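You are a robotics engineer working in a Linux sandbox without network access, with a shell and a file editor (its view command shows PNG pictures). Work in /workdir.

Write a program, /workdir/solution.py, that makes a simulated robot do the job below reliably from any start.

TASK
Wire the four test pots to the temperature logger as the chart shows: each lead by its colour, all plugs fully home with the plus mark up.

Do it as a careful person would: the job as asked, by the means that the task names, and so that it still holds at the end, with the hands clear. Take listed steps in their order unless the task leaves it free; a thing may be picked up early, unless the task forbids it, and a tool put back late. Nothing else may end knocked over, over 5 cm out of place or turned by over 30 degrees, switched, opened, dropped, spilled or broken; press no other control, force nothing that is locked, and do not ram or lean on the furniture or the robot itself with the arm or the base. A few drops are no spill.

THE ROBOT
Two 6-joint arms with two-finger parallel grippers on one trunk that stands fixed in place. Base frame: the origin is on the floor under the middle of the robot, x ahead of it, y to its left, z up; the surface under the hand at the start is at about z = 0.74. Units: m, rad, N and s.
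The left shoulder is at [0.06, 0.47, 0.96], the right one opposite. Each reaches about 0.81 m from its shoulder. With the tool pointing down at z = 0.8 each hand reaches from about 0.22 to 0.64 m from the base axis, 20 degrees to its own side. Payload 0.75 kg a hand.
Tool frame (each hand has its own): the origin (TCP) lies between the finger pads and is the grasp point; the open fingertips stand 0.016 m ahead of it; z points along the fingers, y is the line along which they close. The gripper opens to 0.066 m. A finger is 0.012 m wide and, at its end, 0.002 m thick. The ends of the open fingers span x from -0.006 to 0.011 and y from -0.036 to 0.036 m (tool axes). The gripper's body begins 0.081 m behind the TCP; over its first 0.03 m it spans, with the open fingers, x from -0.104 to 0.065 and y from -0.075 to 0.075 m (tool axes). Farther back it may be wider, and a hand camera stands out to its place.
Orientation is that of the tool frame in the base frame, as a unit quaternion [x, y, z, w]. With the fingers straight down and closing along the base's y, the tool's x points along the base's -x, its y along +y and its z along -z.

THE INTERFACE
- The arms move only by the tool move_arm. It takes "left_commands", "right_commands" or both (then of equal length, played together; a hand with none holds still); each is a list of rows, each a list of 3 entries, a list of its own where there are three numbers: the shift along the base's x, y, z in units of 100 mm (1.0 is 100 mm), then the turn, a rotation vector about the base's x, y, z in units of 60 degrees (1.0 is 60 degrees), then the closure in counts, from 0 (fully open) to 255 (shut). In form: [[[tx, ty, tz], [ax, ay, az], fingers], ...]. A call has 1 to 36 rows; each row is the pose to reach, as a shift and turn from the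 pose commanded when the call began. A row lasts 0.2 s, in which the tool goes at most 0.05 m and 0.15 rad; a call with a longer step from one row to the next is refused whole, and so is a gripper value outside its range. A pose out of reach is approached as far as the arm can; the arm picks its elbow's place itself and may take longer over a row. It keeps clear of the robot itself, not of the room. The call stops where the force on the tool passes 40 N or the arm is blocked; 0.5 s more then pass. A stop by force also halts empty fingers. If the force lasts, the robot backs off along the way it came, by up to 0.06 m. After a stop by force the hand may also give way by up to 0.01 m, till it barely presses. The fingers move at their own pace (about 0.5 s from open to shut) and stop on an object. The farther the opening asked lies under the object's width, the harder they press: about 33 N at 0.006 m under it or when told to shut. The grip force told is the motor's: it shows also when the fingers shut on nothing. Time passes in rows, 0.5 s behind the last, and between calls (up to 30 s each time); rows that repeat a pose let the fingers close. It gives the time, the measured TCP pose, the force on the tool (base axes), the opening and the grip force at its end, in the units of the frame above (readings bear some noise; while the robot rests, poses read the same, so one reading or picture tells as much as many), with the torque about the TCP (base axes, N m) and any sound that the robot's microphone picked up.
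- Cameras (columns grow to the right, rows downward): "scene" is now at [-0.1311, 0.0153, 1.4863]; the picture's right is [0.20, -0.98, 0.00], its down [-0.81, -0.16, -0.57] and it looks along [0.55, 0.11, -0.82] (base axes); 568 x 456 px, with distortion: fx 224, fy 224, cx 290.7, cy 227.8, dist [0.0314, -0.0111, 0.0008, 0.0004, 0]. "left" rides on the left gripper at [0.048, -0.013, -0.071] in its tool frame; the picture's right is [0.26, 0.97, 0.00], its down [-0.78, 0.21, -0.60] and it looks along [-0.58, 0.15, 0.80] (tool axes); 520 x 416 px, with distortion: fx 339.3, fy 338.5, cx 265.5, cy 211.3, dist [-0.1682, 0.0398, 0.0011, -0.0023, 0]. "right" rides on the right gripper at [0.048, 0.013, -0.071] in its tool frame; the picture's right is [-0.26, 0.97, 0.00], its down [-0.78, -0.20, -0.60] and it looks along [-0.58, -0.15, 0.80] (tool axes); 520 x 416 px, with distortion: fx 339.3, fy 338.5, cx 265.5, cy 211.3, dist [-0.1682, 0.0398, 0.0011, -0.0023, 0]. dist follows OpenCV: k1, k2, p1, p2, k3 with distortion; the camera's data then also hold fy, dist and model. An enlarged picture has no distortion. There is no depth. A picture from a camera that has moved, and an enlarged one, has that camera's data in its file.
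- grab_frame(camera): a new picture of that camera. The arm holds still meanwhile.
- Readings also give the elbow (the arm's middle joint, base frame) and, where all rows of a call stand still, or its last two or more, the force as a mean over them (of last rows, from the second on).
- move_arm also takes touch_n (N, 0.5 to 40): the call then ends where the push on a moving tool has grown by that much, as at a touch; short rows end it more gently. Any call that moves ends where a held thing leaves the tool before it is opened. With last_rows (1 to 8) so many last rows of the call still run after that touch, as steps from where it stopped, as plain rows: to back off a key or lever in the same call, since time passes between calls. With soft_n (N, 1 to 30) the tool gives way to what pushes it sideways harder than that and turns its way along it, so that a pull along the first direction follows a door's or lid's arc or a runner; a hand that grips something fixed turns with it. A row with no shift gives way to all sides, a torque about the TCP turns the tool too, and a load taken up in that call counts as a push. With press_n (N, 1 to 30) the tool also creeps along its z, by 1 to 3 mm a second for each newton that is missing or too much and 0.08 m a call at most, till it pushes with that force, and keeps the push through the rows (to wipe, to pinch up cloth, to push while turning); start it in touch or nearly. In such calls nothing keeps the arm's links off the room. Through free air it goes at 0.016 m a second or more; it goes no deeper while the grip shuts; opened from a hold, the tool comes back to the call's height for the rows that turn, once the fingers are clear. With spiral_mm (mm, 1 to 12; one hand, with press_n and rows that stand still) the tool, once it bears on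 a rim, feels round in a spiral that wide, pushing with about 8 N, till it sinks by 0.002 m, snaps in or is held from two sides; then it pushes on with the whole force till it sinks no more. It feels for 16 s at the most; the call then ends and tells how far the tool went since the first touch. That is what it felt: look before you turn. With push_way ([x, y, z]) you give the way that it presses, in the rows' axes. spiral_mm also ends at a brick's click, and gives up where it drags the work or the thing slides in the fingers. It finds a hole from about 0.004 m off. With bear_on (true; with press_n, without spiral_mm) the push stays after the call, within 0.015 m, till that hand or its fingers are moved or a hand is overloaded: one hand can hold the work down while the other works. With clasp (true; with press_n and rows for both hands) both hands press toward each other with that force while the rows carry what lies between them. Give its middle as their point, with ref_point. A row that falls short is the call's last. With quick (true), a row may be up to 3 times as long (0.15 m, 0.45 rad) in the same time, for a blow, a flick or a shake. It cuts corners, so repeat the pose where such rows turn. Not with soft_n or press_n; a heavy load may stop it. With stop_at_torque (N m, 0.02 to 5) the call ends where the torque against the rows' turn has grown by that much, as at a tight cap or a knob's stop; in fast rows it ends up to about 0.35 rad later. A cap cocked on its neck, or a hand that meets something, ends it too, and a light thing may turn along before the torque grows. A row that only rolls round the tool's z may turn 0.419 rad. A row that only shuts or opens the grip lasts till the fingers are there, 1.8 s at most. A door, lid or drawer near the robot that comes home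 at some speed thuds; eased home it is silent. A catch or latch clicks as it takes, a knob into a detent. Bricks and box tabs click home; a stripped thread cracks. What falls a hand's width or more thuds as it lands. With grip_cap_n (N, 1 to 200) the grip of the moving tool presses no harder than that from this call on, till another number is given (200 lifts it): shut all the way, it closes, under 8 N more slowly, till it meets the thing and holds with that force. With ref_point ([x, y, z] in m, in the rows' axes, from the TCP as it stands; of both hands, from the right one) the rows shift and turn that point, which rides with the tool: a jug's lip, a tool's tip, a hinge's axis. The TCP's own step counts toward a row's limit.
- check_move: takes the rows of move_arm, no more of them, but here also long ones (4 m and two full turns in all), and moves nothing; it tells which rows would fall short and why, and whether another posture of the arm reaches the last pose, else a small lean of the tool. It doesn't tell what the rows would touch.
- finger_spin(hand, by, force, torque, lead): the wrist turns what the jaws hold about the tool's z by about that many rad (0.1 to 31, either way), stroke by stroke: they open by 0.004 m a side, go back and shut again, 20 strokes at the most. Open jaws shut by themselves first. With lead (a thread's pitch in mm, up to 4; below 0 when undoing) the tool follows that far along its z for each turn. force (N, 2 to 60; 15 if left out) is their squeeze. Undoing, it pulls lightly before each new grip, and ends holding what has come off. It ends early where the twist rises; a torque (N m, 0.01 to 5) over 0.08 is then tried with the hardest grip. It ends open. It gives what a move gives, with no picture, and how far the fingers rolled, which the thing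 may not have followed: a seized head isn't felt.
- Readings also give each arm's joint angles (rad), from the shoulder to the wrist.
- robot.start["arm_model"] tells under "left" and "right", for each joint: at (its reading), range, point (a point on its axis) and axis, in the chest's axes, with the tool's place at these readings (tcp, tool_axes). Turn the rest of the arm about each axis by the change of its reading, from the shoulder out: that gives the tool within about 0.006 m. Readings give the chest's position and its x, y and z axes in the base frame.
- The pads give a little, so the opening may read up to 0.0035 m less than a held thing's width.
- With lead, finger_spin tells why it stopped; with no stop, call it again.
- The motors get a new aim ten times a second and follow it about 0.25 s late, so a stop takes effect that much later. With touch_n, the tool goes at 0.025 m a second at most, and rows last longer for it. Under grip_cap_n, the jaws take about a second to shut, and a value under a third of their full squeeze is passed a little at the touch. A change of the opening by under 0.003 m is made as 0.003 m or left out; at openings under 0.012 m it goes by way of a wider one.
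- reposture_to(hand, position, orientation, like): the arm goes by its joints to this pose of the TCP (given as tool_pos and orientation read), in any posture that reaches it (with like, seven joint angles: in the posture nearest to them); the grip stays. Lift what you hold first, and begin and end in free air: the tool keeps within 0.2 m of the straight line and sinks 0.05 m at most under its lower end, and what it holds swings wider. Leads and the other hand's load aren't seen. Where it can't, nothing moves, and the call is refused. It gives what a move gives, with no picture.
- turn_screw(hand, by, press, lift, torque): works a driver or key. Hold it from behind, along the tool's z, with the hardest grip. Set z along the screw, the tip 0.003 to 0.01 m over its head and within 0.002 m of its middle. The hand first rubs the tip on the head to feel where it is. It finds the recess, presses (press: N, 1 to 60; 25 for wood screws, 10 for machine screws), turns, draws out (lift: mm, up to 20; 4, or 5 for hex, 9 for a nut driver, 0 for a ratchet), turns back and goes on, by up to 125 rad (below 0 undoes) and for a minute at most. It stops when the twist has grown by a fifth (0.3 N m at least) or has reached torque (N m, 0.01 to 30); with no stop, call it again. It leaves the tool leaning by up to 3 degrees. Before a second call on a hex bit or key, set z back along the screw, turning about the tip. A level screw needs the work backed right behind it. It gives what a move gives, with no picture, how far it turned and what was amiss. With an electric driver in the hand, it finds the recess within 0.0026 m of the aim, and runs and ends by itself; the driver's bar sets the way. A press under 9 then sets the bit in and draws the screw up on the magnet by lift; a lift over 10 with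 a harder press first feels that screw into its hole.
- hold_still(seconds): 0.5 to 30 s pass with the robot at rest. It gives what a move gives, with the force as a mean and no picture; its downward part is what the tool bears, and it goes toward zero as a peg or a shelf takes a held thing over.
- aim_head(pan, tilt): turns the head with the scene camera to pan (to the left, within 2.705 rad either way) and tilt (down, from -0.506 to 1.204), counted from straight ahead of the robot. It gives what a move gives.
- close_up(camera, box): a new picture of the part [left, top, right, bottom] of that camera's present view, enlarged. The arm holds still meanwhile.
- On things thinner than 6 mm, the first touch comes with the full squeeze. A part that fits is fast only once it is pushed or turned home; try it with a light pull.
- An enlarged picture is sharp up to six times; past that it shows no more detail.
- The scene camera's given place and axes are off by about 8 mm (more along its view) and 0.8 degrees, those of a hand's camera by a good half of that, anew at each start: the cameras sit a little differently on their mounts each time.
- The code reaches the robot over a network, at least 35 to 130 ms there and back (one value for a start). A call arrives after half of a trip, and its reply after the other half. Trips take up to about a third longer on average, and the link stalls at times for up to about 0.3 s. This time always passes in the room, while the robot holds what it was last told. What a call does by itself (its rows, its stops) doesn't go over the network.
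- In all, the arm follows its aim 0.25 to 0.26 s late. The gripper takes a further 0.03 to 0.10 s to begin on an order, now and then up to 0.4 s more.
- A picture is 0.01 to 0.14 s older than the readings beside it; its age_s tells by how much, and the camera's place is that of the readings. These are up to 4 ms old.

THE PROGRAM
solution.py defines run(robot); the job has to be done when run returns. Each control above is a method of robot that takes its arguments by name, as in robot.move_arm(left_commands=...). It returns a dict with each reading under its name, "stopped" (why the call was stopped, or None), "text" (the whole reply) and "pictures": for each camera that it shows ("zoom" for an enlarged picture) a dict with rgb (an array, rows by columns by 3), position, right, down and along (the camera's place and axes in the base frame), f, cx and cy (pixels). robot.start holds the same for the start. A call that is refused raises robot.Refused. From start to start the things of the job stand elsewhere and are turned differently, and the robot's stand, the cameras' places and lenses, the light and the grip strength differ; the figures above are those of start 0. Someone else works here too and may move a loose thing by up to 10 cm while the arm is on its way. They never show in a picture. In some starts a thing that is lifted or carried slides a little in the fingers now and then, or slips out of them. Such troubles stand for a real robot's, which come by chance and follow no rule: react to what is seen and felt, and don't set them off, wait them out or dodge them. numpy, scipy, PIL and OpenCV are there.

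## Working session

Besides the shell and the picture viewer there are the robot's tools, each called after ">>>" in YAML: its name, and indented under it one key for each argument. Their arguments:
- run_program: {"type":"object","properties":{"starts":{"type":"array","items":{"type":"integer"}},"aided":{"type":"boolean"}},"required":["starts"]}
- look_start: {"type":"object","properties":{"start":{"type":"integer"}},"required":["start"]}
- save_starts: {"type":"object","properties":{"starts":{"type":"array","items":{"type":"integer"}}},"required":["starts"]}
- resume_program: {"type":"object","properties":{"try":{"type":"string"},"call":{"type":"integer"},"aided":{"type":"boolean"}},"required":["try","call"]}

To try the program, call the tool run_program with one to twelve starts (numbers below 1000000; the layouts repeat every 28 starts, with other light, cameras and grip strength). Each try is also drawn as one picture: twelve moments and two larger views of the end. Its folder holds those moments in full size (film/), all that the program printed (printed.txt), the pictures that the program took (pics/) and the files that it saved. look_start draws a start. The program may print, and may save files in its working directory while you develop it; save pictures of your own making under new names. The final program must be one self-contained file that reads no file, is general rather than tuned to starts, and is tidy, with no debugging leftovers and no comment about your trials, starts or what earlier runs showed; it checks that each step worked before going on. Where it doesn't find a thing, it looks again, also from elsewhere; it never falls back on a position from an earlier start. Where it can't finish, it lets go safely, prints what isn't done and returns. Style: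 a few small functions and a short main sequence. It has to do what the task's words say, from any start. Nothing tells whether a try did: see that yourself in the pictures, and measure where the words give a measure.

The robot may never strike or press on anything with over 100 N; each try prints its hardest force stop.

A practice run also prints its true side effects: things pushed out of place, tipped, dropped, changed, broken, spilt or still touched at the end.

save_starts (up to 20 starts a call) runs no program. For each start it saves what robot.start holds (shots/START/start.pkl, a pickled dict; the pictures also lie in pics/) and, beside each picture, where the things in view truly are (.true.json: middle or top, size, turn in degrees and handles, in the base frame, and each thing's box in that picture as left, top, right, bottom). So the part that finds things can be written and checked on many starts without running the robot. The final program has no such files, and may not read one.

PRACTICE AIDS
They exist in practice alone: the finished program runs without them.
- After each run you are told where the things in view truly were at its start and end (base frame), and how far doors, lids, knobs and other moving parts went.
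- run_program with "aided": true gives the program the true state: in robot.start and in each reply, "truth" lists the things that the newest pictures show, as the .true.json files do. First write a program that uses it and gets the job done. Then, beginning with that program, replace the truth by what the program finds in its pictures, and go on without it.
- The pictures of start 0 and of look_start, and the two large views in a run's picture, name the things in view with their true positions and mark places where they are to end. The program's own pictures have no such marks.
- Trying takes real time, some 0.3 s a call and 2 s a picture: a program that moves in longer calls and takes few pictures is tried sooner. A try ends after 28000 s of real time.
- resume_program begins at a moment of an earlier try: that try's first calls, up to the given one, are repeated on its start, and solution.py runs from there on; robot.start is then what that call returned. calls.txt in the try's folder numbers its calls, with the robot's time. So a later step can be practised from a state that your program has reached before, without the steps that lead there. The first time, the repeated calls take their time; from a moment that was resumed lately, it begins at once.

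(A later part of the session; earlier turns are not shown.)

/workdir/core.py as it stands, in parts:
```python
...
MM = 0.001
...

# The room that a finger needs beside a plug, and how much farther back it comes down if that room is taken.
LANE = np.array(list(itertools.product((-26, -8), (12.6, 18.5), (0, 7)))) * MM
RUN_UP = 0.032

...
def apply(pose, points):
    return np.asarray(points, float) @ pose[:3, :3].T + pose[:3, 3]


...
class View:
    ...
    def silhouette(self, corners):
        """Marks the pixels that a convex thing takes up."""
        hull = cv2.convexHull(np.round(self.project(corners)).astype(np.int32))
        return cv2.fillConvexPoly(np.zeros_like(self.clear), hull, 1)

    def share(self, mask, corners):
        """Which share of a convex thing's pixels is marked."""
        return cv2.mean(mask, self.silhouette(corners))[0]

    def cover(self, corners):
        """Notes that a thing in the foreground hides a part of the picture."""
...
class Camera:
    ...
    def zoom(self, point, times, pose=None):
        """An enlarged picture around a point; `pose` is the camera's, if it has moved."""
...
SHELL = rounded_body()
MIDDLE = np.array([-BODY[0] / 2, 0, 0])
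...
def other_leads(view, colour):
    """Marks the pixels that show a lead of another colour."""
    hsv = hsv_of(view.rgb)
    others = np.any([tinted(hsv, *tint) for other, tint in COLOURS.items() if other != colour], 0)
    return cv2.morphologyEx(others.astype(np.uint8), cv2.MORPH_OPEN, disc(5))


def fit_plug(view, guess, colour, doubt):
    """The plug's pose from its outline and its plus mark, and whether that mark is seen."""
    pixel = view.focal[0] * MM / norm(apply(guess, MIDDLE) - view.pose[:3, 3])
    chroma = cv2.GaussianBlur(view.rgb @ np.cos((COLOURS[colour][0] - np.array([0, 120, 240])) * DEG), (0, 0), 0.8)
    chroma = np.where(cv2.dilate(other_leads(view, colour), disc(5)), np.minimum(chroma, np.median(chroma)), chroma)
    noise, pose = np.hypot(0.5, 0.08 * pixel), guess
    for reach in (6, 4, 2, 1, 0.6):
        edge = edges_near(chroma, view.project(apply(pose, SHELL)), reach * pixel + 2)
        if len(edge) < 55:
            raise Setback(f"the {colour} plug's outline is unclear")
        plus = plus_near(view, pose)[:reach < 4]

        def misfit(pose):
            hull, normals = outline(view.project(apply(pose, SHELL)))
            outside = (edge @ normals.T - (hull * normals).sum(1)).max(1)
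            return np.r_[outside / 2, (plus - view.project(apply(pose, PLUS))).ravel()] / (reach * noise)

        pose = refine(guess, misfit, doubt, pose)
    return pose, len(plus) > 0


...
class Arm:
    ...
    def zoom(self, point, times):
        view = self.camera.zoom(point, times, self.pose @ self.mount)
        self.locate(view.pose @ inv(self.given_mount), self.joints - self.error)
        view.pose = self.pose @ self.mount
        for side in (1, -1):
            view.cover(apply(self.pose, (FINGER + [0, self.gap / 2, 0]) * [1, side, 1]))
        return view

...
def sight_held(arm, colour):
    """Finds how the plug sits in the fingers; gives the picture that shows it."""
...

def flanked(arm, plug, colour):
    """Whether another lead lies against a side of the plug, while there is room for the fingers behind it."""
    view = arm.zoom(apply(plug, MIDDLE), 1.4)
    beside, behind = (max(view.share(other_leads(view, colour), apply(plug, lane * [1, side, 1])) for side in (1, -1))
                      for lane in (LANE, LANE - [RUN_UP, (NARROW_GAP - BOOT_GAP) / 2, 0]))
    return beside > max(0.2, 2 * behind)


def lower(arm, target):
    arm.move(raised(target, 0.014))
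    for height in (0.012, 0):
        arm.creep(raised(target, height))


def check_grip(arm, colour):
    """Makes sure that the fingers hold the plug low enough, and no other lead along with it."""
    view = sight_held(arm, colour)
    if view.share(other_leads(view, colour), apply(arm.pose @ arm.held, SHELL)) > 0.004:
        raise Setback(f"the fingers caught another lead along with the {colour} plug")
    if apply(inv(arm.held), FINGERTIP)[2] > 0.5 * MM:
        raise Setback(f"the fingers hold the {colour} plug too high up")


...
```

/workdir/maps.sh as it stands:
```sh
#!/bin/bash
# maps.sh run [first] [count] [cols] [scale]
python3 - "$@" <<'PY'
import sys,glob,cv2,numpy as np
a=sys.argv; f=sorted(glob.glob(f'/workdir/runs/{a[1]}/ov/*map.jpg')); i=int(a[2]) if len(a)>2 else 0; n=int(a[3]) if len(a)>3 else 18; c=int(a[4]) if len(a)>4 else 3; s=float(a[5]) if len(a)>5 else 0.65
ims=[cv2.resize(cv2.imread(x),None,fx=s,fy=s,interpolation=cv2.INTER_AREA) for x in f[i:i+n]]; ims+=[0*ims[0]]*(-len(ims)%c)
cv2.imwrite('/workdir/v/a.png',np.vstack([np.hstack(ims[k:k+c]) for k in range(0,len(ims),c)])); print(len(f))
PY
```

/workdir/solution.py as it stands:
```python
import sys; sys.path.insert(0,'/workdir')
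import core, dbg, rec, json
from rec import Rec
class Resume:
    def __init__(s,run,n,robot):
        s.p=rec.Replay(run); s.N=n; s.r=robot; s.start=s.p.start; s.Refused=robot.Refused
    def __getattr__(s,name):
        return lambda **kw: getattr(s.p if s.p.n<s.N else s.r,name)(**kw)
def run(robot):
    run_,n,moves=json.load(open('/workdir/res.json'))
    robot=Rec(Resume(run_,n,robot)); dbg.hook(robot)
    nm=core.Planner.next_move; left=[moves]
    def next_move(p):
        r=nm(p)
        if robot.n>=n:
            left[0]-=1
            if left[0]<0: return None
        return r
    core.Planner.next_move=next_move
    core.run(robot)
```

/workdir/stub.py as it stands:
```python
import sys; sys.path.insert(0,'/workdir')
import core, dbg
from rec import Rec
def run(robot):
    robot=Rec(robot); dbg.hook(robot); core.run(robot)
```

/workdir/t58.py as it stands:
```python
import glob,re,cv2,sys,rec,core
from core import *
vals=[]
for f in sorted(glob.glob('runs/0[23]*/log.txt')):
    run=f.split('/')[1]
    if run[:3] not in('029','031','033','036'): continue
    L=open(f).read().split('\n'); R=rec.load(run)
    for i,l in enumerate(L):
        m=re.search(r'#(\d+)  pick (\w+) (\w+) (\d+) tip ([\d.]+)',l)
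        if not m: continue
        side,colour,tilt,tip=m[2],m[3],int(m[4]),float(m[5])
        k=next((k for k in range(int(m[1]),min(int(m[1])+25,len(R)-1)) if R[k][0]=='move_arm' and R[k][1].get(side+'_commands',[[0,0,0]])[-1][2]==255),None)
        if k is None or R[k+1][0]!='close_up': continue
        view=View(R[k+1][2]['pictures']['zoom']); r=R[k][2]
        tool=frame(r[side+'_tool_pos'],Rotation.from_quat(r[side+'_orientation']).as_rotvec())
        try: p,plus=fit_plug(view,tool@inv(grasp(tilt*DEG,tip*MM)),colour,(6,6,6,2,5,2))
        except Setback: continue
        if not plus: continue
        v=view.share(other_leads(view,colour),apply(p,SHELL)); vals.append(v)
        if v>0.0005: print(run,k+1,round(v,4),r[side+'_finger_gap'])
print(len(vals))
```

View /workdir/v/a.png

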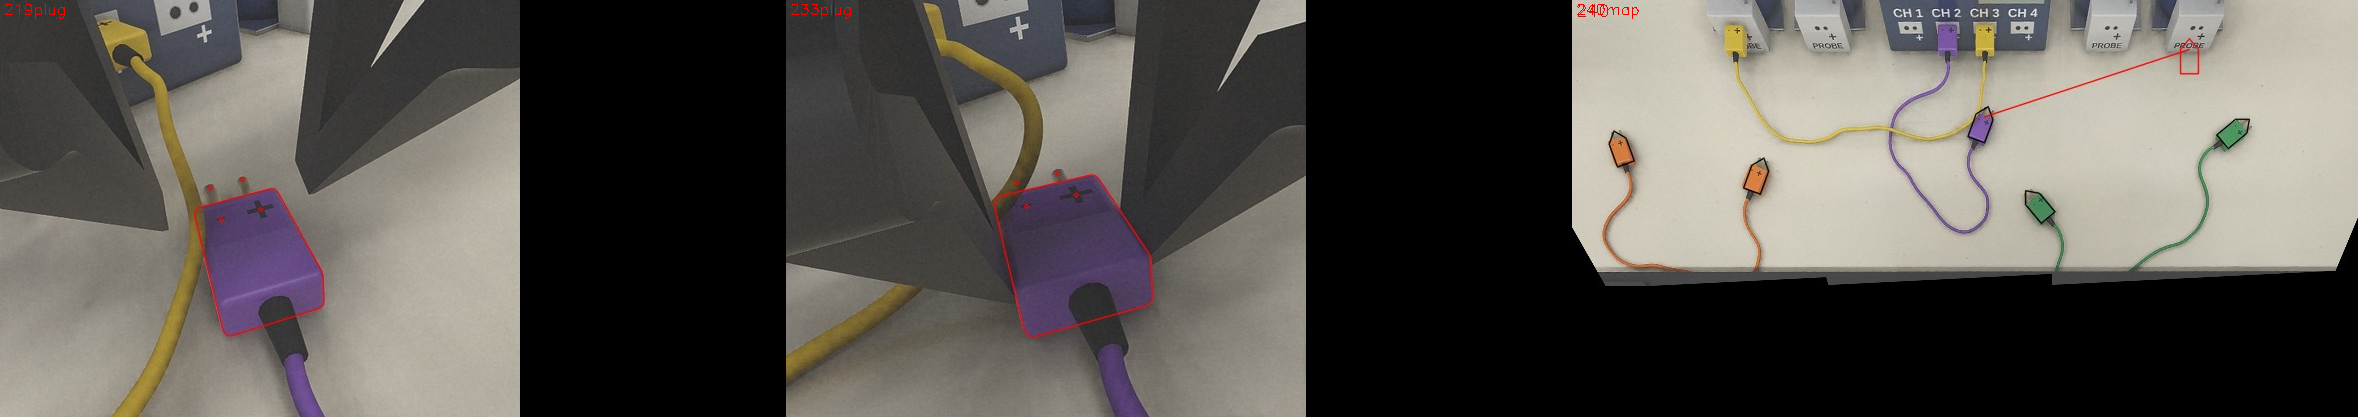

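```bash
cd /workdir && python - <<'E'
s=open('t58.py').read()
s=s.replace("not in('029','031','033','036')","not in('029','031','033','036','038','039')").replace("int(m[1])+25","int(m[1])+35")
s=s.replace("if v>0.0005: print(run,k+1,round(v,4),r[side+'_finger_gap'])","w=max(view.share(other_leads(view,colour),apply(p,(LANE-[0,0.0065,0])*[1,s,1])) for s in (1,-1))\n        if v>0.0005 or w>0: print(run,k+1,round(v,4),round(w,3),r[side+'_finger_gap'])")
open('t58.py','w').write(s)
E
python t58.py
```

```text
029_start284 152 0.0 0.003 0.024
029_start298 438 0.0163 0.0 0.0239
031_start363 107 0.0 0.001 0.0238
033_start391 253 0.0102 0.007 0.0249
036_start363 225 0.0151 0.037 0.0246
036_start419 66 0.0 0.005 0.0238
036_start447 227 0.0101 0.029 0.0244
039_start363 233 0.0085 0.0 0.0238
555
```

```bash
cd /workdir && python - <<'E'
s=open('t58.py').read()
s=s.replace("w=max(view.share(other_leads(view,colour),apply(p,(LANE-[0,0.0065,0])*[1,s,1])) for s in (1,-1))","W=[max(view.share(other_leads(view,colour),apply(p,np.array(list(itertools.product((-26,x),(6.1,y),(0,7))))*MM*[1,s,1])) for s in (1,-1)) for y in (12,12.6) for x in (-8,-6,-4)]; w=max(W)")
s=s.replace("round(w,3)","np.round(W,3)")
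open('t58.py','w').write(s)
E
python t58.py
```

```text
029_start284 152 0.0 [0.003 0.003 0.007 0.005 0.01  0.014] 0.024
029_start298 438 0.0163 [0. 0. 0. 0. 0. 0.] 0.0239
031_start363 107 0.0 [0.001 0.004 0.004 0.002 0.007 0.012] 0.0238
033_start391 69 0.0 [0.    0.    0.002 0.    0.003 0.006] 0.0238
033_start391 253 0.0102 [0.007 0.028 0.047 0.009 0.029 0.049] 0.0249
036_start363 95 0.0 [0.    0.001 0.006 0.002 0.006 0.012] 0.0238
036_start363 225 0.0151 [0.037 0.059 0.074 0.041 0.061 0.083] 0.0246
036_start391 67 0.0 [0.    0.001 0.005 0.001 0.005 0.007] 0.0238
036_start419 66 0.0 [0.005 0.006 0.006 0.016 0.016 0.015] 0.0238
036_start447 66 0.0 [0.    0.    0.002 0.    0.001 0.004] 0.0241
036_start447 227 0.0101 [0.029 0.044 0.058 0.025 0.045 0.059] 0.0244
038_start447 66 0.0 [0.    0.    0.002 0.    0.001 0.004] 0.0241
039_start363 95 0.0 [0.    0.001 0.006 0.002 0.006 0.012] 0.0238
039_start363 233 0.0085 [0.    0.006 0.024 0.    0.009 0.033] 0.0238
555
```

```bash
cd /workdir && python - <<'E'
s=open('core.py').read()
old=s[s.index('def flanked(arm, plug, colour):'):s.index('def lower(arm, target):')]
s=s.replace(old,'''def flanked(arm, plug, colour):
    """Whether another lead lies against a side of the plug, while there is room for the fingers behind it."""
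    view = arm.zoom(apply(plug, MIDDLE), 1.4)
    return taken_up(view, plug, colour, LANE) > max(0.2, 2 * taken_up(view, plug, colour, RIM - [RUN_UP, 0, 0]))


''')
s=s.replace('''    view = sight_held(arm, colour)
    if view.share(other_leads(view, colour), apply(arm.pose @ arm.held, SHELL)) > 0.004:
''','''    view = sight_held(arm, colour)
    if taken_up(view, arm.pose @ arm.held, colour, RIM) > 0.015:
''')
s=s.replace('''    def share(self, mask, corners):
        """Which share of a convex thing's pixels is marked."""
        return cv2.mean(mask, self.silhouette(corners))[0]

''','')
s=s.replace('''def fit_plug(view, guess, colour, doubt):''','''def taken_up(view, plug, colour, box):
    """The share that other leads take up of a box at a plug's left side or at its right, whichever is greater."""
    cords = other_leads(view, colour)
    return max(cv2.mean(cords, view.silhouette(apply(plug, box * [1, side, 1])))[0] for side in (1, -1))


def fit_plug(view, guess, colour, doubt):''')
s=s.replace('''# The room that a finger needs beside a plug, and how much farther back it comes down if that room is taken.
LANE = np.array(list(itertools.product((-26, -8), (12.6, 18.5), (0, 7)))) * MM
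''','''# The lane for a finger beside a plug, the plug's rim there, and how far back a finger comes down if its lane is taken.
LANE, RIM = (np.array(list(itertools.product((-26, -6), ys, (0, 7)))) * MM for ys in ((12.6, 18.5), (6, 12)))
''')
open('core.py','w').write(s)
E
awk 'length>120' core.py; echo '["036_start363",212,1]' > res.json
```

```text
(no output)
```

>>> resume_program:
  try: "036_start363"
  call: 212

```text
start 363: the program ran to its end; ended at 424 s after 48 calls; force stops 0; side effects: none; picture: runs/040_start363/film.png
truly, at the start (base frame, m): yellow lead middle [0.279, 0.213, 0.742]; yellow plug middle [0.387, 0.189, 0.746], turned -121.0 degrees; yellow plug middle [0.351, 0.129, 0.746], turned -121.0 degrees; green lead middle [0.326, -0.31, 0.742]; green plug middle [0.436, -0.291, 0.746], turned -99.0 degrees; green plug middle [0.426, -0.361, 0.746], turned -99.0 degrees; orange lead middle [0.235, 0.335, 0.74]; orange plug middle [0.331, 0.393, 0.746], turned -77.0 degrees; orange plug middle [0.345, 0.324, 0.747], turned -74.0 degrees; purple lead middle [0.333, 0.086, 0.742]; purple plug middle [0.442, 0.062, 0.746], turned -121.0 degrees; purple plug middle [0.406, 0.002, 0.746], turned -121.0 degrees
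truly, at the end (base frame, m): yellow lead middle [0.425, 0.167, 0.757]; yellow plug middle [0.512, 0.34, 0.78], turned -91.0 degrees; yellow plug middle [0.512, 0.005, 0.78], turned -90.0 degrees; green lead middle [0.257, -0.207, 0.742]; green plug middle [0.304, -0.072, 0.746], turned -52.0 degrees; green plug middle [0.407, -0.342, 0.746], turned -146.0 degrees; orange lead middle [0.255, 0.437, 0.742]; orange plug middle [0.384, 0.518, 0.746], turned -75.0 degrees; orange plug middle [0.345, 0.329, 0.746], turned -112.0 degrees; purple lead middle [0.42, -0.11, 0.754]; purple plug middle [0.512, 0.055, 0.78], turned -90.0 degrees; purple plug middle [0.512, -0.28, 0.78], turned -91.0 degrees
not done: no plug is home in CH 1, CH 4, pot 2, pot 3
```

```bash
cd /workdir && cp core.py core_n.py && cp stub.py solution.py && df -h /workdir | tail -1
```

```text
/dev/vda        252G   17G   65G  20% /
```

>>> run_program:
  starts: [394,395,396,399,401,402,404,405,409,475]

```text
start 394: the program ran to its end; ended at 1740 s after 1193 calls; force stops 0; side effects: none; picture: runs/041_start394/film.png
truly, at the start (base frame, m): yellow lead middle [0.321, 0.152, 0.742]; yellow plug middle [0.424, 0.196, 0.746], turned -85.0 degrees; yellow plug middle [0.43, 0.126, 0.746], turned -85.0 degrees; green lead middle [0.301, -0.284, 0.743]; green plug middle [0.413, -0.288, 0.746], turned -110.0 degrees; green plug middle [0.389, -0.353, 0.746], turned -110.0 degrees; orange lead middle [0.254, 0.356, 0.742]; orange plug middle [0.365, 0.351, 0.746], turned -111.0 degrees; orange plug middle [0.34, 0.285, 0.746], turned -111.0 degrees; purple lead middle [0.343, -0.147, 0.743]; purple plug middle [0.432, -0.079, 0.746], turned -72.0 degrees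; purple plug middle [0.454, -0.146, 0.746], turned -72.0 degrees
truly, at the end (base frame, m): yellow lead middle [0.421, 0.176, 0.752]; yellow plug middle [0.512, 0.34, 0.78], turned -90.0 degrees; yellow plug middle [0.512, 0.005, 0.78], turned -91.0 degrees; green lead middle [0.42, 0.106, 0.763]; green plug middle [0.512, 0.225, 0.78], turned -91.0 degrees; green plug middle [0.512, 0.105, 0.78], turned -89.0 degrees; orange lead middle [0.408, -0.067, 0.756]; orange plug middle [0.511, -0.044, 0.78], turned -93.0 degrees; orange plug middle [0.512, -0.165, 0.78], turned -90.0 degrees; purple lead middle [0.429, -0.08, 0.76]; purple plug middle [0.511, 0.054, 0.78], turned -88.0 degrees; purple plug middle [0.51, -0.279, 0.78], turned -94.0 degrees
trying again: the right arm can't reach its goal
trying again: the green plug doesn't show its plus mark
trying again: the green plug's outline is unclear
trying again: the fingers did not close on the green plug's sides
trying again: the green plug doesn't show its plus mark
trying again: the green plug doesn't show its plus mark
trying again: the green plug doesn't show its plus mark
trying again: the green plug doesn't show its plus mark
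trying again: the green plug doesn't show its plus mark
trying again: the green plug doesn't show its plus mark
trying again: the green plug doesn't show its plus mark
trying again: the green plug doesn't show its plus mark
all eight plugs are home

start 395: the program ran to its end; ended at 786 s after 590 calls; force stops 0; side effects: none; picture: runs/041_start395/film.png
truly, at the start (base frame, m): yellow lead middle [0.382, 0.254, 0.743]; yellow plug middle [0.492, 0.279, 0.746], turned -95.0 degrees; yellow plug middle [0.481, 0.211, 0.746], turned -91.0 degrees; green lead middle [0.278, -0.241, 0.742]; green plug middle [0.383, -0.201, 0.746], turned -88.0 degrees; green plug middle [0.385, -0.271, 0.746], turned -88.0 degrees; orange lead middle [0.35, 0.359, 0.743]; orange plug middle [0.427, 0.435, 0.746], turned -66.0 degrees; orange plug middle [0.467, 0.373, 0.747], turned -67.0 degrees; purple lead middle [0.32, -0.047, 0.742]; purple plug middle [0.43, -0.068, 0.746], turned -119.0 degrees; purple plug middle [0.396, -0.129, 0.746], turned -119.0 degrees
truly, at the end (base frame, m): yellow lead middle [0.42, 0.172, 0.753]; yellow plug middle [0.512, 0.34, 0.78], turned -90.0 degrees; yellow plug middle [0.512, 0.005, 0.78], turned -91.0 degrees; green lead middle [0.405, 0.166, 0.755]; green plug middle [0.512, 0.225, 0.78], turned -90.0 degrees; green plug middle [0.512, 0.105, 0.78], turned -90.0 degrees; orange lead middle [0.404, -0.107, 0.756]; orange plug middle [0.511, -0.045, 0.78], turned -90.0 degrees; orange plug middle [0.512, -0.165, 0.78], turned -90.0 degrees; purple lead middle [0.42, -0.111, 0.754]; purple plug middle [0.512, 0.055, 0.78], turned -90.0 degrees; purple plug middle [0.512, -0.281, 0.78], turned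 -89.0 degrees
all eight plugs are home

start 396: the program ran to its end; ended at 766 s after 559 calls; force stops 0; side effects: none; picture: runs/041_start396/film.png
truly, at the start (base frame, m): yellow lead middle [0.353, 0.098, 0.743]; yellow plug middle [0.462, 0.12, 0.746], turned -97.0 degrees; yellow plug middle [0.454, 0.05, 0.746], turned -98.0 degrees; green lead middle [0.261, -0.271, 0.742]; green plug middle [0.362, -0.223, 0.746], turned -83.0 degrees; green plug middle [0.37, -0.293, 0.746], turned -83.0 degrees; orange lead middle [0.248, 0.368, 0.742]; orange plug middle [0.359, 0.37, 0.746], turned -107.0 degrees; orange plug middle [0.339, 0.303, 0.746], turned -107.0 degrees; purple lead middle [0.328, -0.051, 0.743]; purple plug middle [0.439, -0.038, 0.746], turned -101.0 degrees; purple plug middle [0.426, -0.106, 0.746], turned -101.0 degrees
truly, at the end (base frame, m): yellow lead middle [0.42, 0.17, 0.754]; yellow plug middle [0.512, 0.34, 0.78], turned -90.0 degrees; yellow plug middle [0.512, 0.005, 0.78], turned -90.0 degrees; green lead middle [0.405, 0.167, 0.755]; green plug middle [0.512, 0.225, 0.78], turned -90.0 degrees; green plug middle [0.512, 0.105, 0.78], turned -90.0 degrees; orange lead middle [0.405, -0.106, 0.756]; orange plug middle [0.512, -0.045, 0.78], turned -90.0 degrees; orange plug middle [0.512, -0.165, 0.78], turned -90.0 degrees; purple lead middle [0.42, -0.109, 0.754]; purple plug middle [0.511, 0.055, 0.78], turned -91.0 degrees; purple plug middle [0.512, -0.28, 0.78], turned -90.0 degrees
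trying again: the green plug is not where it was
trying again: the green plug is not where it was
all eight plugs are home

start 399: the program ran to its end; ended at 778 s after 575 calls; force stops 0; side effects: none; picture: runs/041_start399/film.png
truly, at the start (base frame, m): yellow lead middle [0.339, 0.0, 0.743]; yellow plug middle [0.401, 0.092, 0.746], turned -55.0 degrees; yellow plug middle [0.449, 0.039, 0.746], turned -55.0 degrees; green lead middle [0.324, -0.335, 0.742]; green plug middle [0.392, -0.248, 0.746], turned -56.0 degrees; green plug middle [0.431, -0.306, 0.746], turned -56.0 degrees; orange lead middle [0.383, 0.266, 0.742]; orange plug middle [0.459, 0.348, 0.746], turned -61.0 degrees; orange plug middle [0.492, 0.286, 0.746], turned -61.0 degrees; purple lead middle [0.376, -0.104, 0.743]; purple plug middle [0.486, -0.068, 0.746], turned -86.0 degrees; purple plug middle [0.48, -0.135, 0.746], turned -88.0 degrees
truly, at the end (base frame, m): yellow lead middle [0.42, 0.171, 0.754]; yellow plug middle [0.512, 0.34, 0.78], turned -90.0 degrees; yellow plug middle [0.512, 0.005, 0.78], turned -90.0 degrees; green lead middle [0.403, 0.162, 0.756]; green plug middle [0.512, 0.225, 0.78], turned -90.0 degrees; green plug middle [0.511, 0.106, 0.78], turned -92.0 degrees; orange lead middle [0.405, -0.105, 0.756]; orange plug middle [0.512, -0.045, 0.78], turned -90.0 degrees; orange plug middle [0.512, -0.165, 0.78], turned -90.0 degrees; purple lead middle [0.42, -0.109, 0.754]; purple plug middle [0.512, 0.056, 0.78], turned -90.0 degrees; purple plug middle [0.512, -0.28, 0.78], turned -90.0 degrees
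all eight plugs are home

start 401: the program ran to its end; ended at 946 s after 679 calls; force stops 0; side effects: none; picture: runs/041_start401/film.png
truly, at the start (base frame, m): yellow lead middle [0.283, 0.196, 0.743]; yellow plug middle [0.392, 0.221, 0.747], turned -95.0 degrees; yellow plug middle [0.385, 0.151, 0.746], turned -95.0 degrees; green lead middle [0.371, -0.392, 0.742]; green plug middle [0.438, -0.303, 0.746], turned -55.0 degrees; green plug middle [0.478, -0.36, 0.746], turned -55.0 degrees; orange lead middle [0.319, 0.346, 0.743]; orange plug middle [0.411, 0.409, 0.746], turned -74.0 degrees; orange plug middle [0.431, 0.342, 0.746], turned -74.0 degrees; purple lead middle [0.269, -0.051, 0.742]; purple plug middle [0.38, -0.04, 0.746], turned -102.0 degrees; purple plug middle [0.365, -0.108, 0.746], turned -102.0 degrees
truly, at the end (base frame, m): yellow lead middle [0.419, 0.176, 0.754]; yellow plug middle [0.512, 0.34, 0.78], turned -90.0 degrees; yellow plug middle [0.512, 0.006, 0.78], turned -91.0 degrees; green lead middle [0.405, 0.167, 0.755]; green plug middle [0.512, 0.225, 0.78], turned -90.0 degrees; green plug middle [0.512, 0.106, 0.78], turned -91.0 degrees; orange lead middle [0.405, -0.09, 0.755]; orange plug middle [0.512, -0.045, 0.78], turned -91.0 degrees; orange plug middle [0.512, -0.165, 0.78], turned -90.0 degrees; purple lead middle [0.42, -0.11, 0.753]; purple plug middle [0.512, 0.055, 0.78], turned -90.0 degrees; purple plug middle [0.512, -0.28, 0.78], turned -90.0 degrees
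all eight plugs are home

start 402: the program ran to its end; ended at 791 s after 587 calls; force stops 0; side effects: none; picture: runs/041_start402/film.png
truly, at the start (base frame, m): yellow lead middle [0.331, 0.071, 0.743]; yellow plug middle [0.414, 0.147, 0.746], turned -66.0 degrees; yellow plug middle [0.442, 0.083, 0.746], turned -66.0 degrees; green lead middle [0.257, -0.274, 0.742]; green plug middle [0.358, -0.225, 0.746], turned -83.0 degrees; green plug middle [0.366, -0.295, 0.746], turned -83.0 degrees; orange lead middle [0.313, 0.401, 0.742]; orange plug middle [0.424, 0.416, 0.746], turned -101.0 degrees; orange plug middle [0.411, 0.348, 0.746], turned -101.0 degrees; purple lead middle [0.308, -0.008, 0.743]; purple plug middle [0.415, 0.024, 0.747], turned -91.0 degrees; purple plug middle [0.414, -0.046, 0.746], turned -91.0 degrees
truly, at the end (base frame, m): yellow lead middle [0.42, 0.176, 0.754]; yellow plug middle [0.512, 0.34, 0.78], turned -90.0 degrees; yellow plug middle [0.512, 0.006, 0.78], turned -91.0 degrees; green lead middle [0.405, 0.167, 0.756]; green plug middle [0.512, 0.225, 0.78], turned -90.0 degrees; green plug middle [0.512, 0.106, 0.78], turned -91.0 degrees; orange lead middle [0.404, -0.104, 0.756]; orange plug middle [0.512, -0.045, 0.78], turned -90.0 degrees; orange plug middle [0.512, -0.165, 0.78], turned -90.0 degrees; purple lead middle [0.42, -0.109, 0.754]; purple plug middle [0.512, 0.055, 0.78], turned -90.0 degrees; purple plug middle [0.512, -0.28, 0.78], turned -90.0 degrees
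all eight plugs are home

start 404: the program ran to its end; ended at 835 s after 634 calls; force stops 0; side effects: none; picture: runs/041_start404/film.png
truly, at the start (base frame, m): yellow lead middle [0.258, 0.158, 0.744]; yellow plug middle [0.363, 0.192, 0.746], turned -88.0 degrees; yellow plug middle [0.364, 0.122, 0.746], turned -89.0 degrees; green lead middle [0.263, -0.296, 0.742]; green plug middle [0.344, -0.22, 0.746], turned -65.0 degrees; green plug middle [0.373, -0.284, 0.746], turned -65.0 degrees; orange lead middle [0.23, 0.335, 0.739]; orange plug middle [0.335, 0.364, 0.746], turned -92.0 degrees; orange plug middle [0.337, 0.288, 0.746], turned -94.0 degrees; purple lead middle [0.344, -0.052, 0.742]; purple plug middle [0.455, -0.061, 0.746], turned -113.0 degrees; purple plug middle [0.428, -0.126, 0.746], turned -113.0 degrees
truly, at the end (base frame, m): yellow lead middle [0.42, 0.176, 0.754]; yellow plug middle [0.512, 0.34, 0.78], turned -91.0 degrees; yellow plug middle [0.512, 0.006, 0.78], turned -91.0 degrees; green lead middle [0.406, 0.167, 0.755]; green plug middle [0.512, 0.225, 0.78], turned -90.0 degrees; green plug middle [0.512, 0.105, 0.78], turned -90.0 degrees; orange lead middle [0.405, -0.105, 0.756]; orange plug middle [0.512, -0.045, 0.78], turned -90.0 degrees; orange plug middle [0.512, -0.165, 0.78], turned -90.0 degrees; purple lead middle [0.42, -0.11, 0.754]; purple plug middle [0.512, 0.055, 0.78], turned -90.0 degrees; purple plug middle [0.512, -0.28, 0.78], turned -91.0 degrees
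all eight plugs are home

start 405: the program ran to its end; ended at 959 s after 698 calls; force stops 0; side effects: none; picture: runs/041_start405/film.png
truly, at the start (base frame, m): yellow lead middle [0.322, 0.278, 0.744]; yellow plug middle [0.434, 0.254, 0.746], turned -115.0 degrees; yellow plug middle [0.395, 0.197, 0.746], turned -123.0 degrees; green lead middle [0.264, -0.228, 0.742]; green plug middle [0.372, -0.253, 0.746], turned -121.0 degrees; green plug middle [0.336, -0.312, 0.746], turned -121.0 degrees; orange lead middle [0.344, 0.451, 0.743]; orange plug middle [0.456, 0.465, 0.746], turned -102.0 degrees; orange plug middle [0.436, 0.394, 0.746], turned -98.0 degrees; purple lead middle [0.31, -0.123, 0.742]; purple plug middle [0.422, -0.117, 0.746], turned -105.0 degrees; purple plug middle [0.404, -0.184, 0.746], turned -105.0 degrees
truly, at the end (base frame, m): yellow lead middle [0.42, 0.17, 0.754]; yellow plug middle [0.512, 0.34, 0.78], turned -91.0 degrees; yellow plug middle [0.512, 0.005, 0.78], turned -90.0 degrees; green lead middle [0.404, 0.163, 0.755]; green plug middle [0.512, 0.225, 0.78], turned -90.0 degrees; green plug middle [0.512, 0.105, 0.78], turned -90.0 degrees; orange lead middle [0.404, -0.101, 0.755]; orange plug middle [0.512, -0.045, 0.78], turned -90.0 degrees; orange plug middle [0.512, -0.165, 0.78], turned -91.0 degrees; purple lead middle [0.42, -0.11, 0.754]; purple plug middle [0.512, 0.055, 0.78], turned -90.0 degrees; purple plug middle [0.512, -0.28, 0.78], turned -90.0 degrees
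trying again: the green plug's outline is unclear
all eight plugs are home

start 409: the program ran to its end; ended at 804 s after 608 calls; force stops 0; side effects: none; picture: runs/041_start409/film.png
truly, at the start (base frame, m): yellow lead middle [0.338, 0.21, 0.743]; yellow plug middle [0.403, 0.3, 0.746], turned -54.0 degrees; yellow plug middle [0.444, 0.243, 0.746], turned -54.0 degrees; green lead middle [0.355, -0.249, 0.742]; green plug middle [0.465, -0.228, 0.746], turned -98.0 degrees; green plug middle [0.455, -0.298, 0.746], turned -98.0 degrees; orange lead middle [0.313, 0.432, 0.742]; orange plug middle [0.424, 0.437, 0.746], turned -106.0 degrees; orange plug middle [0.405, 0.369, 0.746], turned -106.0 degrees; purple lead middle [0.364, 0.142, 0.743]; purple plug middle [0.474, 0.13, 0.746], turned -115.0 degrees; purple plug middle [0.445, 0.066, 0.746], turned -115.0 degrees
truly, at the end (base frame, m): yellow lead middle [0.42, 0.221, 0.754]; yellow plug middle [0.512, 0.391, 0.78], turned -91.0 degrees; yellow plug middle [0.512, 0.055, 0.78], turned -90.0 degrees; green lead middle [0.405, 0.213, 0.755]; green plug middle [0.512, 0.276, 0.78], turned -91.0 degrees; green plug middle [0.512, 0.155, 0.78], turned -90.0 degrees; orange lead middle [0.405, -0.051, 0.756]; orange plug middle [0.512, 0.006, 0.78], turned -91.0 degrees; orange plug middle [0.512, -0.115, 0.78], turned -90.0 degrees; purple lead middle [0.42, -0.06, 0.754]; purple plug middle [0.512, 0.106, 0.78], turned -91.0 degrees; purple plug middle [0.512, -0.23, 0.78], turned -90.0 degrees
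all eight plugs are home

start 475: the program ran to its end; ended at 810 s after 598 calls; force stops 0; side effects: none; picture: runs/041_start475/film.png
truly, at the start (base frame, m): yellow lead middle [0.279, 0.213, 0.742]; yellow plug middle [0.387, 0.189, 0.746], turned -121.0 degrees; yellow plug middle [0.351, 0.129, 0.746], turned -121.0 degrees; green lead middle [0.326, -0.31, 0.742]; green plug middle [0.436, -0.291, 0.746], turned -99.0 degrees; green plug middle [0.426, -0.361, 0.746], turned -99.0 degrees; orange lead middle [0.235, 0.335, 0.74]; orange plug middle [0.331, 0.393, 0.746], turned -77.0 degrees; orange plug middle [0.345, 0.324, 0.747], turned -74.0 degrees; purple lead middle [0.333, 0.086, 0.742]; purple plug middle [0.442, 0.062, 0.746], turned -121.0 degrees; purple plug middle [0.406, 0.002, 0.746], turned -121.0 degrees
truly, at the end (base frame, m): yellow lead middle [0.424, 0.17, 0.756]; yellow plug middle [0.512, 0.34, 0.78], turned -91.0 degrees; yellow plug middle [0.512, 0.005, 0.78], turned -90.0 degrees; green lead middle [0.405, 0.163, 0.755]; green plug middle [0.512, 0.226, 0.78], turned -91.0 degrees; green plug middle [0.512, 0.105, 0.78], turned -91.0 degrees; orange lead middle [0.405, -0.107, 0.756]; orange plug middle [0.512, -0.045, 0.78], turned -90.0 degrees; orange plug middle [0.512, -0.166, 0.78], turned -89.0 degrees; purple lead middle [0.42, -0.11, 0.754]; purple plug middle [0.512, 0.055, 0.78], turned -91.0 degrees; purple plug middle [0.512, -0.28, 0.78], turned -90.0 degrees
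all eight plugs are home
```

```bash
cd /workdir && grep "MOVE\|FAILED\|REPOST\|MISSING\|flanked" runs/041_start394/log.txt | grep -v "sight_plug FAILED\|send FAILED" | cut -c1-110; ./maps.sh 041_start394 0 18 3 0.62
```

```text
#26 MOVE green pot 2 from [ 438. -292.] -20 to [ 373. -120.]
#51 MOVE purple CH 2 from [458. -68.] 20 to [418.  20.]
#77 MOVE purple pot 4 from [ 479. -140.] 0 to [ 418. -220.]
#103 MOVE purple pot 4 from [ 410. -234.] -20 to [373. -40.]
#128 MOVE purple CH 2 from [412.  22.] 20 to socket
#174 MOVE purple pot 4 from [377. -55.] -30 to socket
#220 MOVE yellow CH 3 from [459. 134.] 0 to socket
#266 MOVE yellow pot 1 from [453. 213.] 30 to socket
#310 MOVE orange pot 3 from [366. 294.] -20 to [373.  40.]
#312    REPOSTURE [2.63, 1.19, -0.13, -0.88] [-3.5  2.6 -1.3] None
#328    REPOSTURE [2.39, 0.81, 0.1, -0.34] [-2.5  4.2 -2.2] None
#339 MOVE orange CH 4 from [379. 363.] 60 to [328. 100.]
#365 MOVE green CH 1 from [ 413. -361.] -30 to [ 328. -260.]
#393 MOVE green CH 1 from [ 319. -272.] 0 to [ 328. -220.]
#418 MOVE orange pot 3 from [360.  20.] -20 to [328. -20.]
#443 MOVE orange CH 4 from [315.  94.] 0 to [328.  60.]
#471 MOVE orange pot 3 from [323. -24.] 0 to [463. -80.]
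#496 MOVE orange CH 4 from [321.  61.] 30 to [373.  80.]
#523 MOVE green pot 2 from [ 427. -159.] 10 to [463.  80.] hemmed
#531    flanked False
#540    REPOSTURE [0.59, -0.7, 1.14, 1.36] [ 5.  -7.3 10.2] can't reach its goal
#541 put_down FAILED the right arm can't reach its goal
#552 MOVE green CH 1 from [ 320. -244.] -70 to [ 328. -380.]
#580 MISSING orange
#585 MISSING orange
#590 MISSING orange
#590 MOVE green CH 1 from [ 327. -401.] -30 to [ 373. -120.]
#619 MOVE orange CH 4 from [364.  82.] 20 to socket
#664 MOVE green pot 2 from [ 458. -122.] -20 to [373.  80.]
#691 MOVE green pot 2 from [406.  72.] 70 to [373. 160.] hemmed
#699    flanked False
#719 MOVE green pot 2 from [363. 183.] 30 to [373. 200.]
#721 pick FAILED the green plug doesn't show its plus mark
#728 MOVE green CH 1 from [ 393. -131.] -10 to [328. -20.]
#755 MOVE green pot 2 from [337. -13.] 10 to socket
#762 pick FAILED the green plug's outline is unclear
#769 MOVE green pot 2 from [337. -13.] 10 to socket
#784 pick FAILED the fingers did not close on the green plug's sides
#791 MOVE green pot 2 from [337. -17.] 10 to socket
#793 pick FAILED the green plug doesn't show its plus mark
#800 MOVE green pot 2 from [337. -17.] 10 to socket
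#802 pick FAILED the green plug doesn't show its plus mark
#809 MOVE green pot 2 from [337. -17.] 10 to socket
#811 pick FAILED the green plug doesn't show its plus mark
#818 MOVE green pot 2 from [337. -17.] 10 to socket
#820 pick FAILED the green plug doesn't show its plus mark
#827 MOVE green pot 2 from [337. -17.] 10 to socket
#829 pick FAILED the green plug doesn't show its plus mark
#836 MOVE green pot 2 from [337. -17.] 10 to [373. 240.]
#840 pick FAILED the green plug doesn't show its plus mark
#847 MOVE green CH 1 from [359. 181.] 40 to [463. -80.]
#874 MOVE green CH 1 from [349. -33.] 60 to [ 418. -300.]
#899 MOVE green CH 1 from [ 413. -314.] 0 to [ 418. -260.]
#901    REPOSTURE [2.57, 1.4, -0.18, -0.91] [-4.4 -2.5 -2.7] None
#925 MOVE orange pot 3 from [427. -23.] -60 to [373. -80.] hemmed
#933    flanked False
#954 MOVE green pot 2 from [479. -99.] 60 to [463.  40.]
#984 MOVE orange pot 3 from [373. -97.] -40 to [ 373. -200.]
#1009 MOVE orange pot 3 from [ 373. -221.] -30 to socket
#1051 MOVE green CH 1 from [ 411. -264.] 0 to [418. -60.]
#1080 MOVE green pot 2 from [463.  37.] 30 to socket hemmed
#1088    flanked False
#1126 MOVE green CH 1 from [414. -64.] -20 to socket hemmed
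#1128 pick FAILED the green plug doesn't show its plus mark
#1135 MOVE green CH 1 from [414. -64.] -20 to socket hemmed
#1137 pick FAILED the green plug doesn't show its plus mark
#1144 MOVE green CH 1 from [414. -64.] -20 to socket hemmed
#1152    flanked False
45
```

View /workdir/v/a.png

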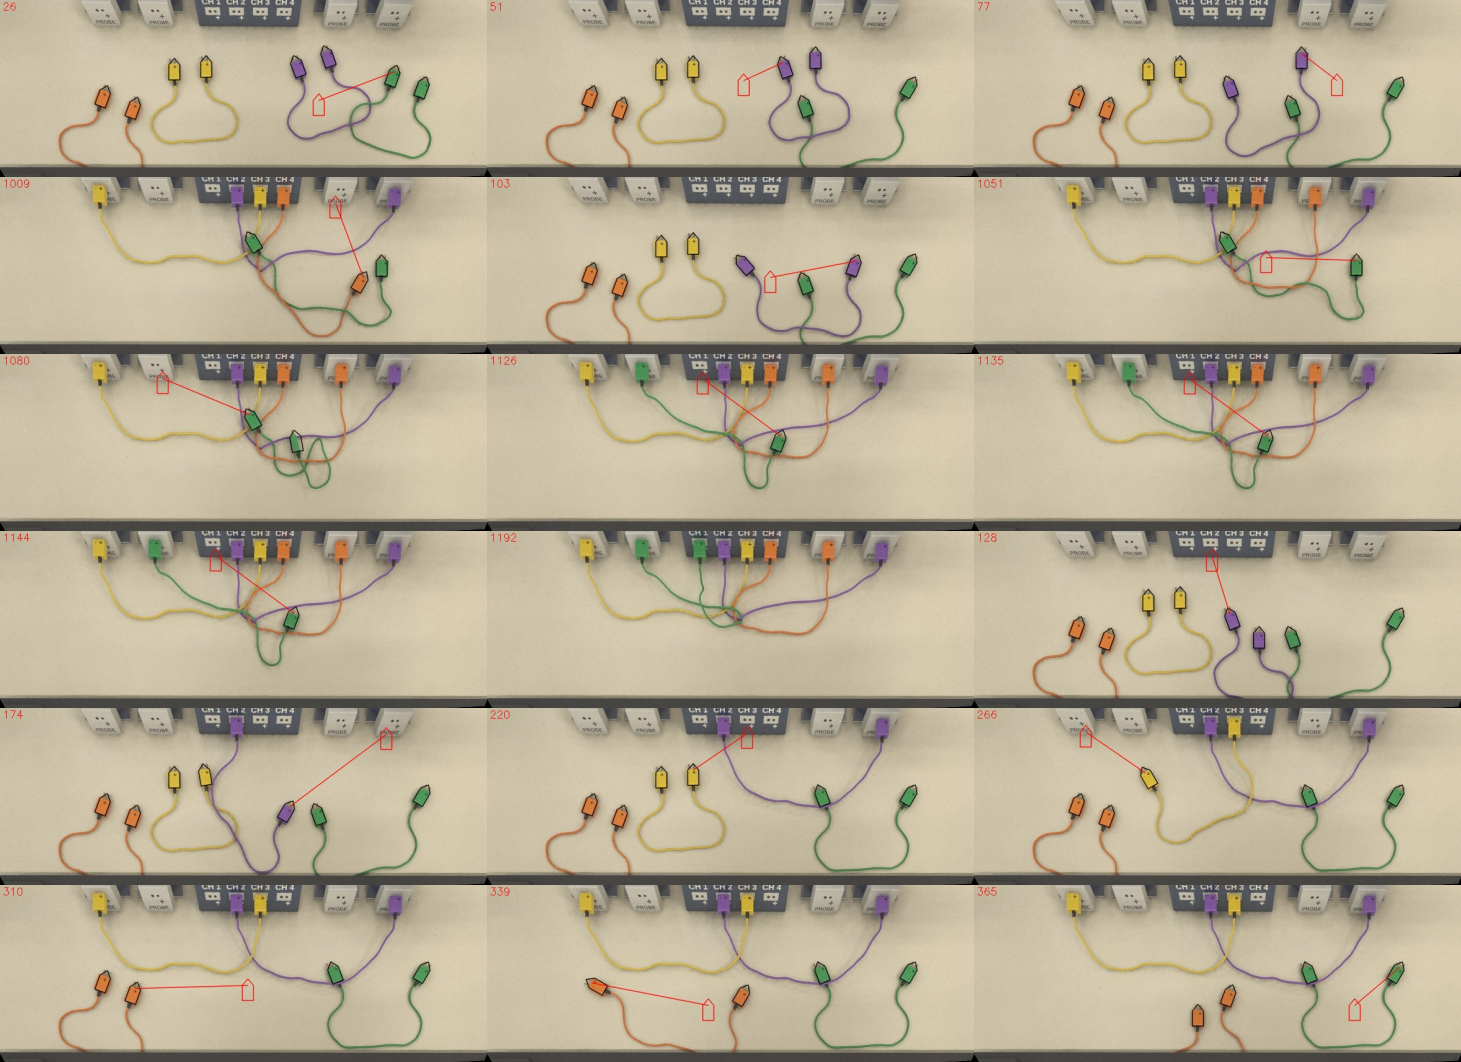

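```bash
cd /workdir && sed -i "s|f=sorted(glob.glob(f'/workdir/runs/{a\[1\]}/ov/\*map.jpg'));|f=sorted(glob.glob(f'/workdir/runs/{a[1]}/ov/*map.jpg'),key=lambda x:(len(x),x));|" maps.sh; ./maps.sh 041_start394 11 18 3 0.62; grep "PLAN" runs/041_start394/log.txt | sed -n '5,22p' | cut -c1-200
```

```text
45
#128 PLAN [g<p] n13 c19.0 pL>* pR>* gL>33,-6 gR>37,-12 yR>* yL>* gL>37,16 gR>* gL>* oR>37,4 oL>33,10 oR>* oL>*
#174 PLAN [y<p] n12 c17.7 pR>* gL>33,-6 gR>37,-12 yR>* yL>* gL>37,16 gR>* gL>* oR>37,4 oL>33,10 oR>* oL>*
#220 PLAN [g<p] n12 c56.5 yR>* yL>* oR>37,4 oL>37,12 oR>46,-8 oL>* gR>37,-24 gL>37,8(19.4) oR>* gR>33,-2(9.1) gL>*(10.5) gR>*(3.5)
#266 PLAN [g<p,p<y] n11 c55.0 yL>* oR>37,4 oL>37,12 oR>46,-8 oL>* gR>37,-24 gL>37,8(19.4) oR>* gR>33,-2(9.1) gL>*(10.5) gR>*(3.5)
#310 PLAN [g<p,p<y] n9 c57.8 oR>37,4 oL>33,10 gR>37,-24 oR>* gL>37,4(22.6) oL>* gR>33,-2(11.4) gL>*(10.1) gR>*(3.5)
#339 PLAN [g<p,p<y] n8 c56.2 oL>33,10 gR>37,-24 oR>*(3.2) gL>37,4(22.6) oL>* gR>33,-2(11.4) gL>*(10.1) gR>*(3.5)
#365 PLAN [g<p,p<y] n9 c53.6 gR>33,-26 oR>* gL>46,-12(8.4) oL>*(4.1) gR>37,-24 gL>37,4(11.7) gR>46,-8(11.5) gL>*(4.3) gR>*(6.0)
#393 PLAN [g<p,p<y] n9 c53.0 gR>33,-22 oR>* gR>37,-24 gL>46,-12(8.4) oL>*(4.1) gL>37,4(11.7) gR>46,-8(11.5) gL>*(4.3) gR>*(6.0)
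#418 PLAN [g<p,p<y] n10 c52.7 oR>33,-2 oL>33,6 oR>* gR>37,-24 gL>46,-12(8.1) oL>*(4.2) gL>37,4(11.7) gR>46,-8(11.5) gL>*(4.3) gR>*(6.0)
#443 PLAN [g<p,p<y] n9 c51.6 oL>33,6 oR>* gR>37,-24 gL>46,-12(8.1) oL>*(4.2) gL>37,4(11.7) gR>46,-8(11.5) gL>*(4.3) gR>*(6.0)
#471 PLAN [g<p,p<y] n7 c49.6 oR>46,-8 oL>* gL>46,8(21.2) oR>* gR>33,-2(9.0) gL>*(10.7) gR>*(3.5)
#496 PLAN [g<o,g<p,p<y,p<o] n9 c62.8 oL>37,8 gR>37,-40(3.5) oR>* gR>37,-28 oL>*(4.9) gL>46,8(23.1) gR>33,-2(9.4) gL>*(10.8) gR>*(3.5)
#523 PLAN [g<p,p<y,p<o] n7 c56.3 gL>46,8(21.6) gR>37,-0(11.7) gL>*(12.6) gR>37,16(4.7) oL>* oR>* gR>*(3.2)
#552 PLAN [g<p,o<g,o<p,p<y] n9 c64.4 gR>33,-38(3.5) oR>*(8.1) oL>33,14 gR>33,-34(3.5) gR>33,-18(3.3) oL>*(7.2) gL>37,16(21.8) gR>*(11.1) gL>*(3.3)
#590 PLAN [g<p,o<y,o<p,p<y,p<o] n5 c36.4 gR>37,-12(5.1) gL>37,4(14.4) gL>37,16(3.3) gR>*(10.3) gL>*(3.3)
#619 PLAN [g<p,o<g,p<y,p<o] n5 c47.5 oL>*(5.7) gL>37,16(22.7) gR>*(10.7) gL>*(3.3) oR>*(5.2)
#664 PLAN [y<o,g<p,o<g,p<y,p<o] n5 c47.2 gL>37,8(20.5) gL>37,16(8.6) gR>*(10.7) oR>*(4.1) gL>*(3.3)
#691 PLAN [y<o,g<p,o<g,o<p,p<y,p<g,p<o] n5 c47.6 gL>37,16(17.9) gR>*(10.2) gL>*(3.3) oR>37,-8(12.2) oR>*(4.1)
```

View /workdir/v/a.png

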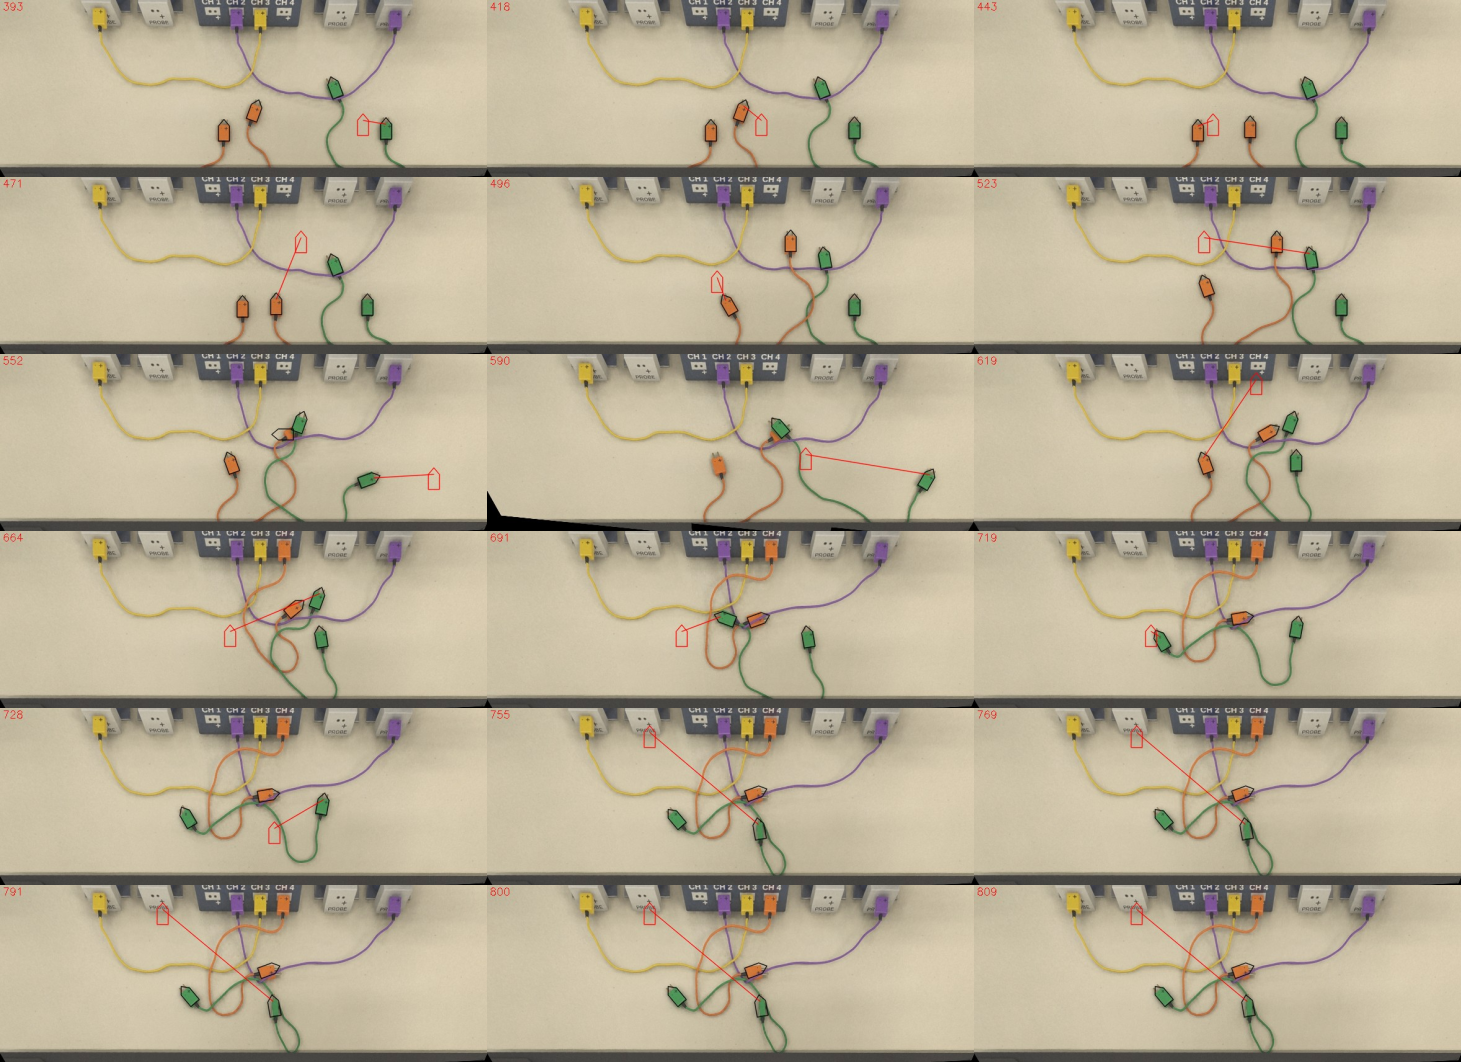

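```bash
cd /workdir && cat > t59.py <<'E'
import glob,re,sys
N=0
for f in sorted(glob.glob('runs/0[234]*/log.txt')):
    run=f.split('/')[1]
    if run[:3] not in sys.argv[1].split(','): continue
    P=[(m[1],m[2],float(m[4]),m[5]) for m in re.finditer(r'#(\d+) PLAN \[(.*?)\] n(\d+) c([\d.inf]+) (\S+)',open(f).read())]
    N+=1; s=int(run.split('start')[1])
    j=[f'#{b[0]} {a[3]} {a[2]}->{b[2]} [{b[1]}]' for a,b in zip(P,P[1:]) if b[2]>a[2]+5]
    if j or len(P)>20: print(run,'L',s%28,'moves',len(P),*j[:2],sep=' | ')
print(N)
E
python t59.py 029,030,031,033,036,041
```

```text
029_start298 | L | 18 | moves | 17 | #183 yL>*(5.6) 22.4->67.9 [y<o,o<y] | #427 yR>*(5.4) 11.3->30.7 [g<y,o<y,p<y]
029_start304 | L | 24 | moves | 26 | #368 oR>31,-0(5.3) 17.4->23.1 [p<y]
030_start310 | L | 2 | moves | 45
041_start394 | L | 2 | moves | 44 | #220 pR>* 17.7->56.5 [g<p] | #496 oR>46,-8 49.6->62.8 [g<o,g<p,p<y,p<o]
58
```

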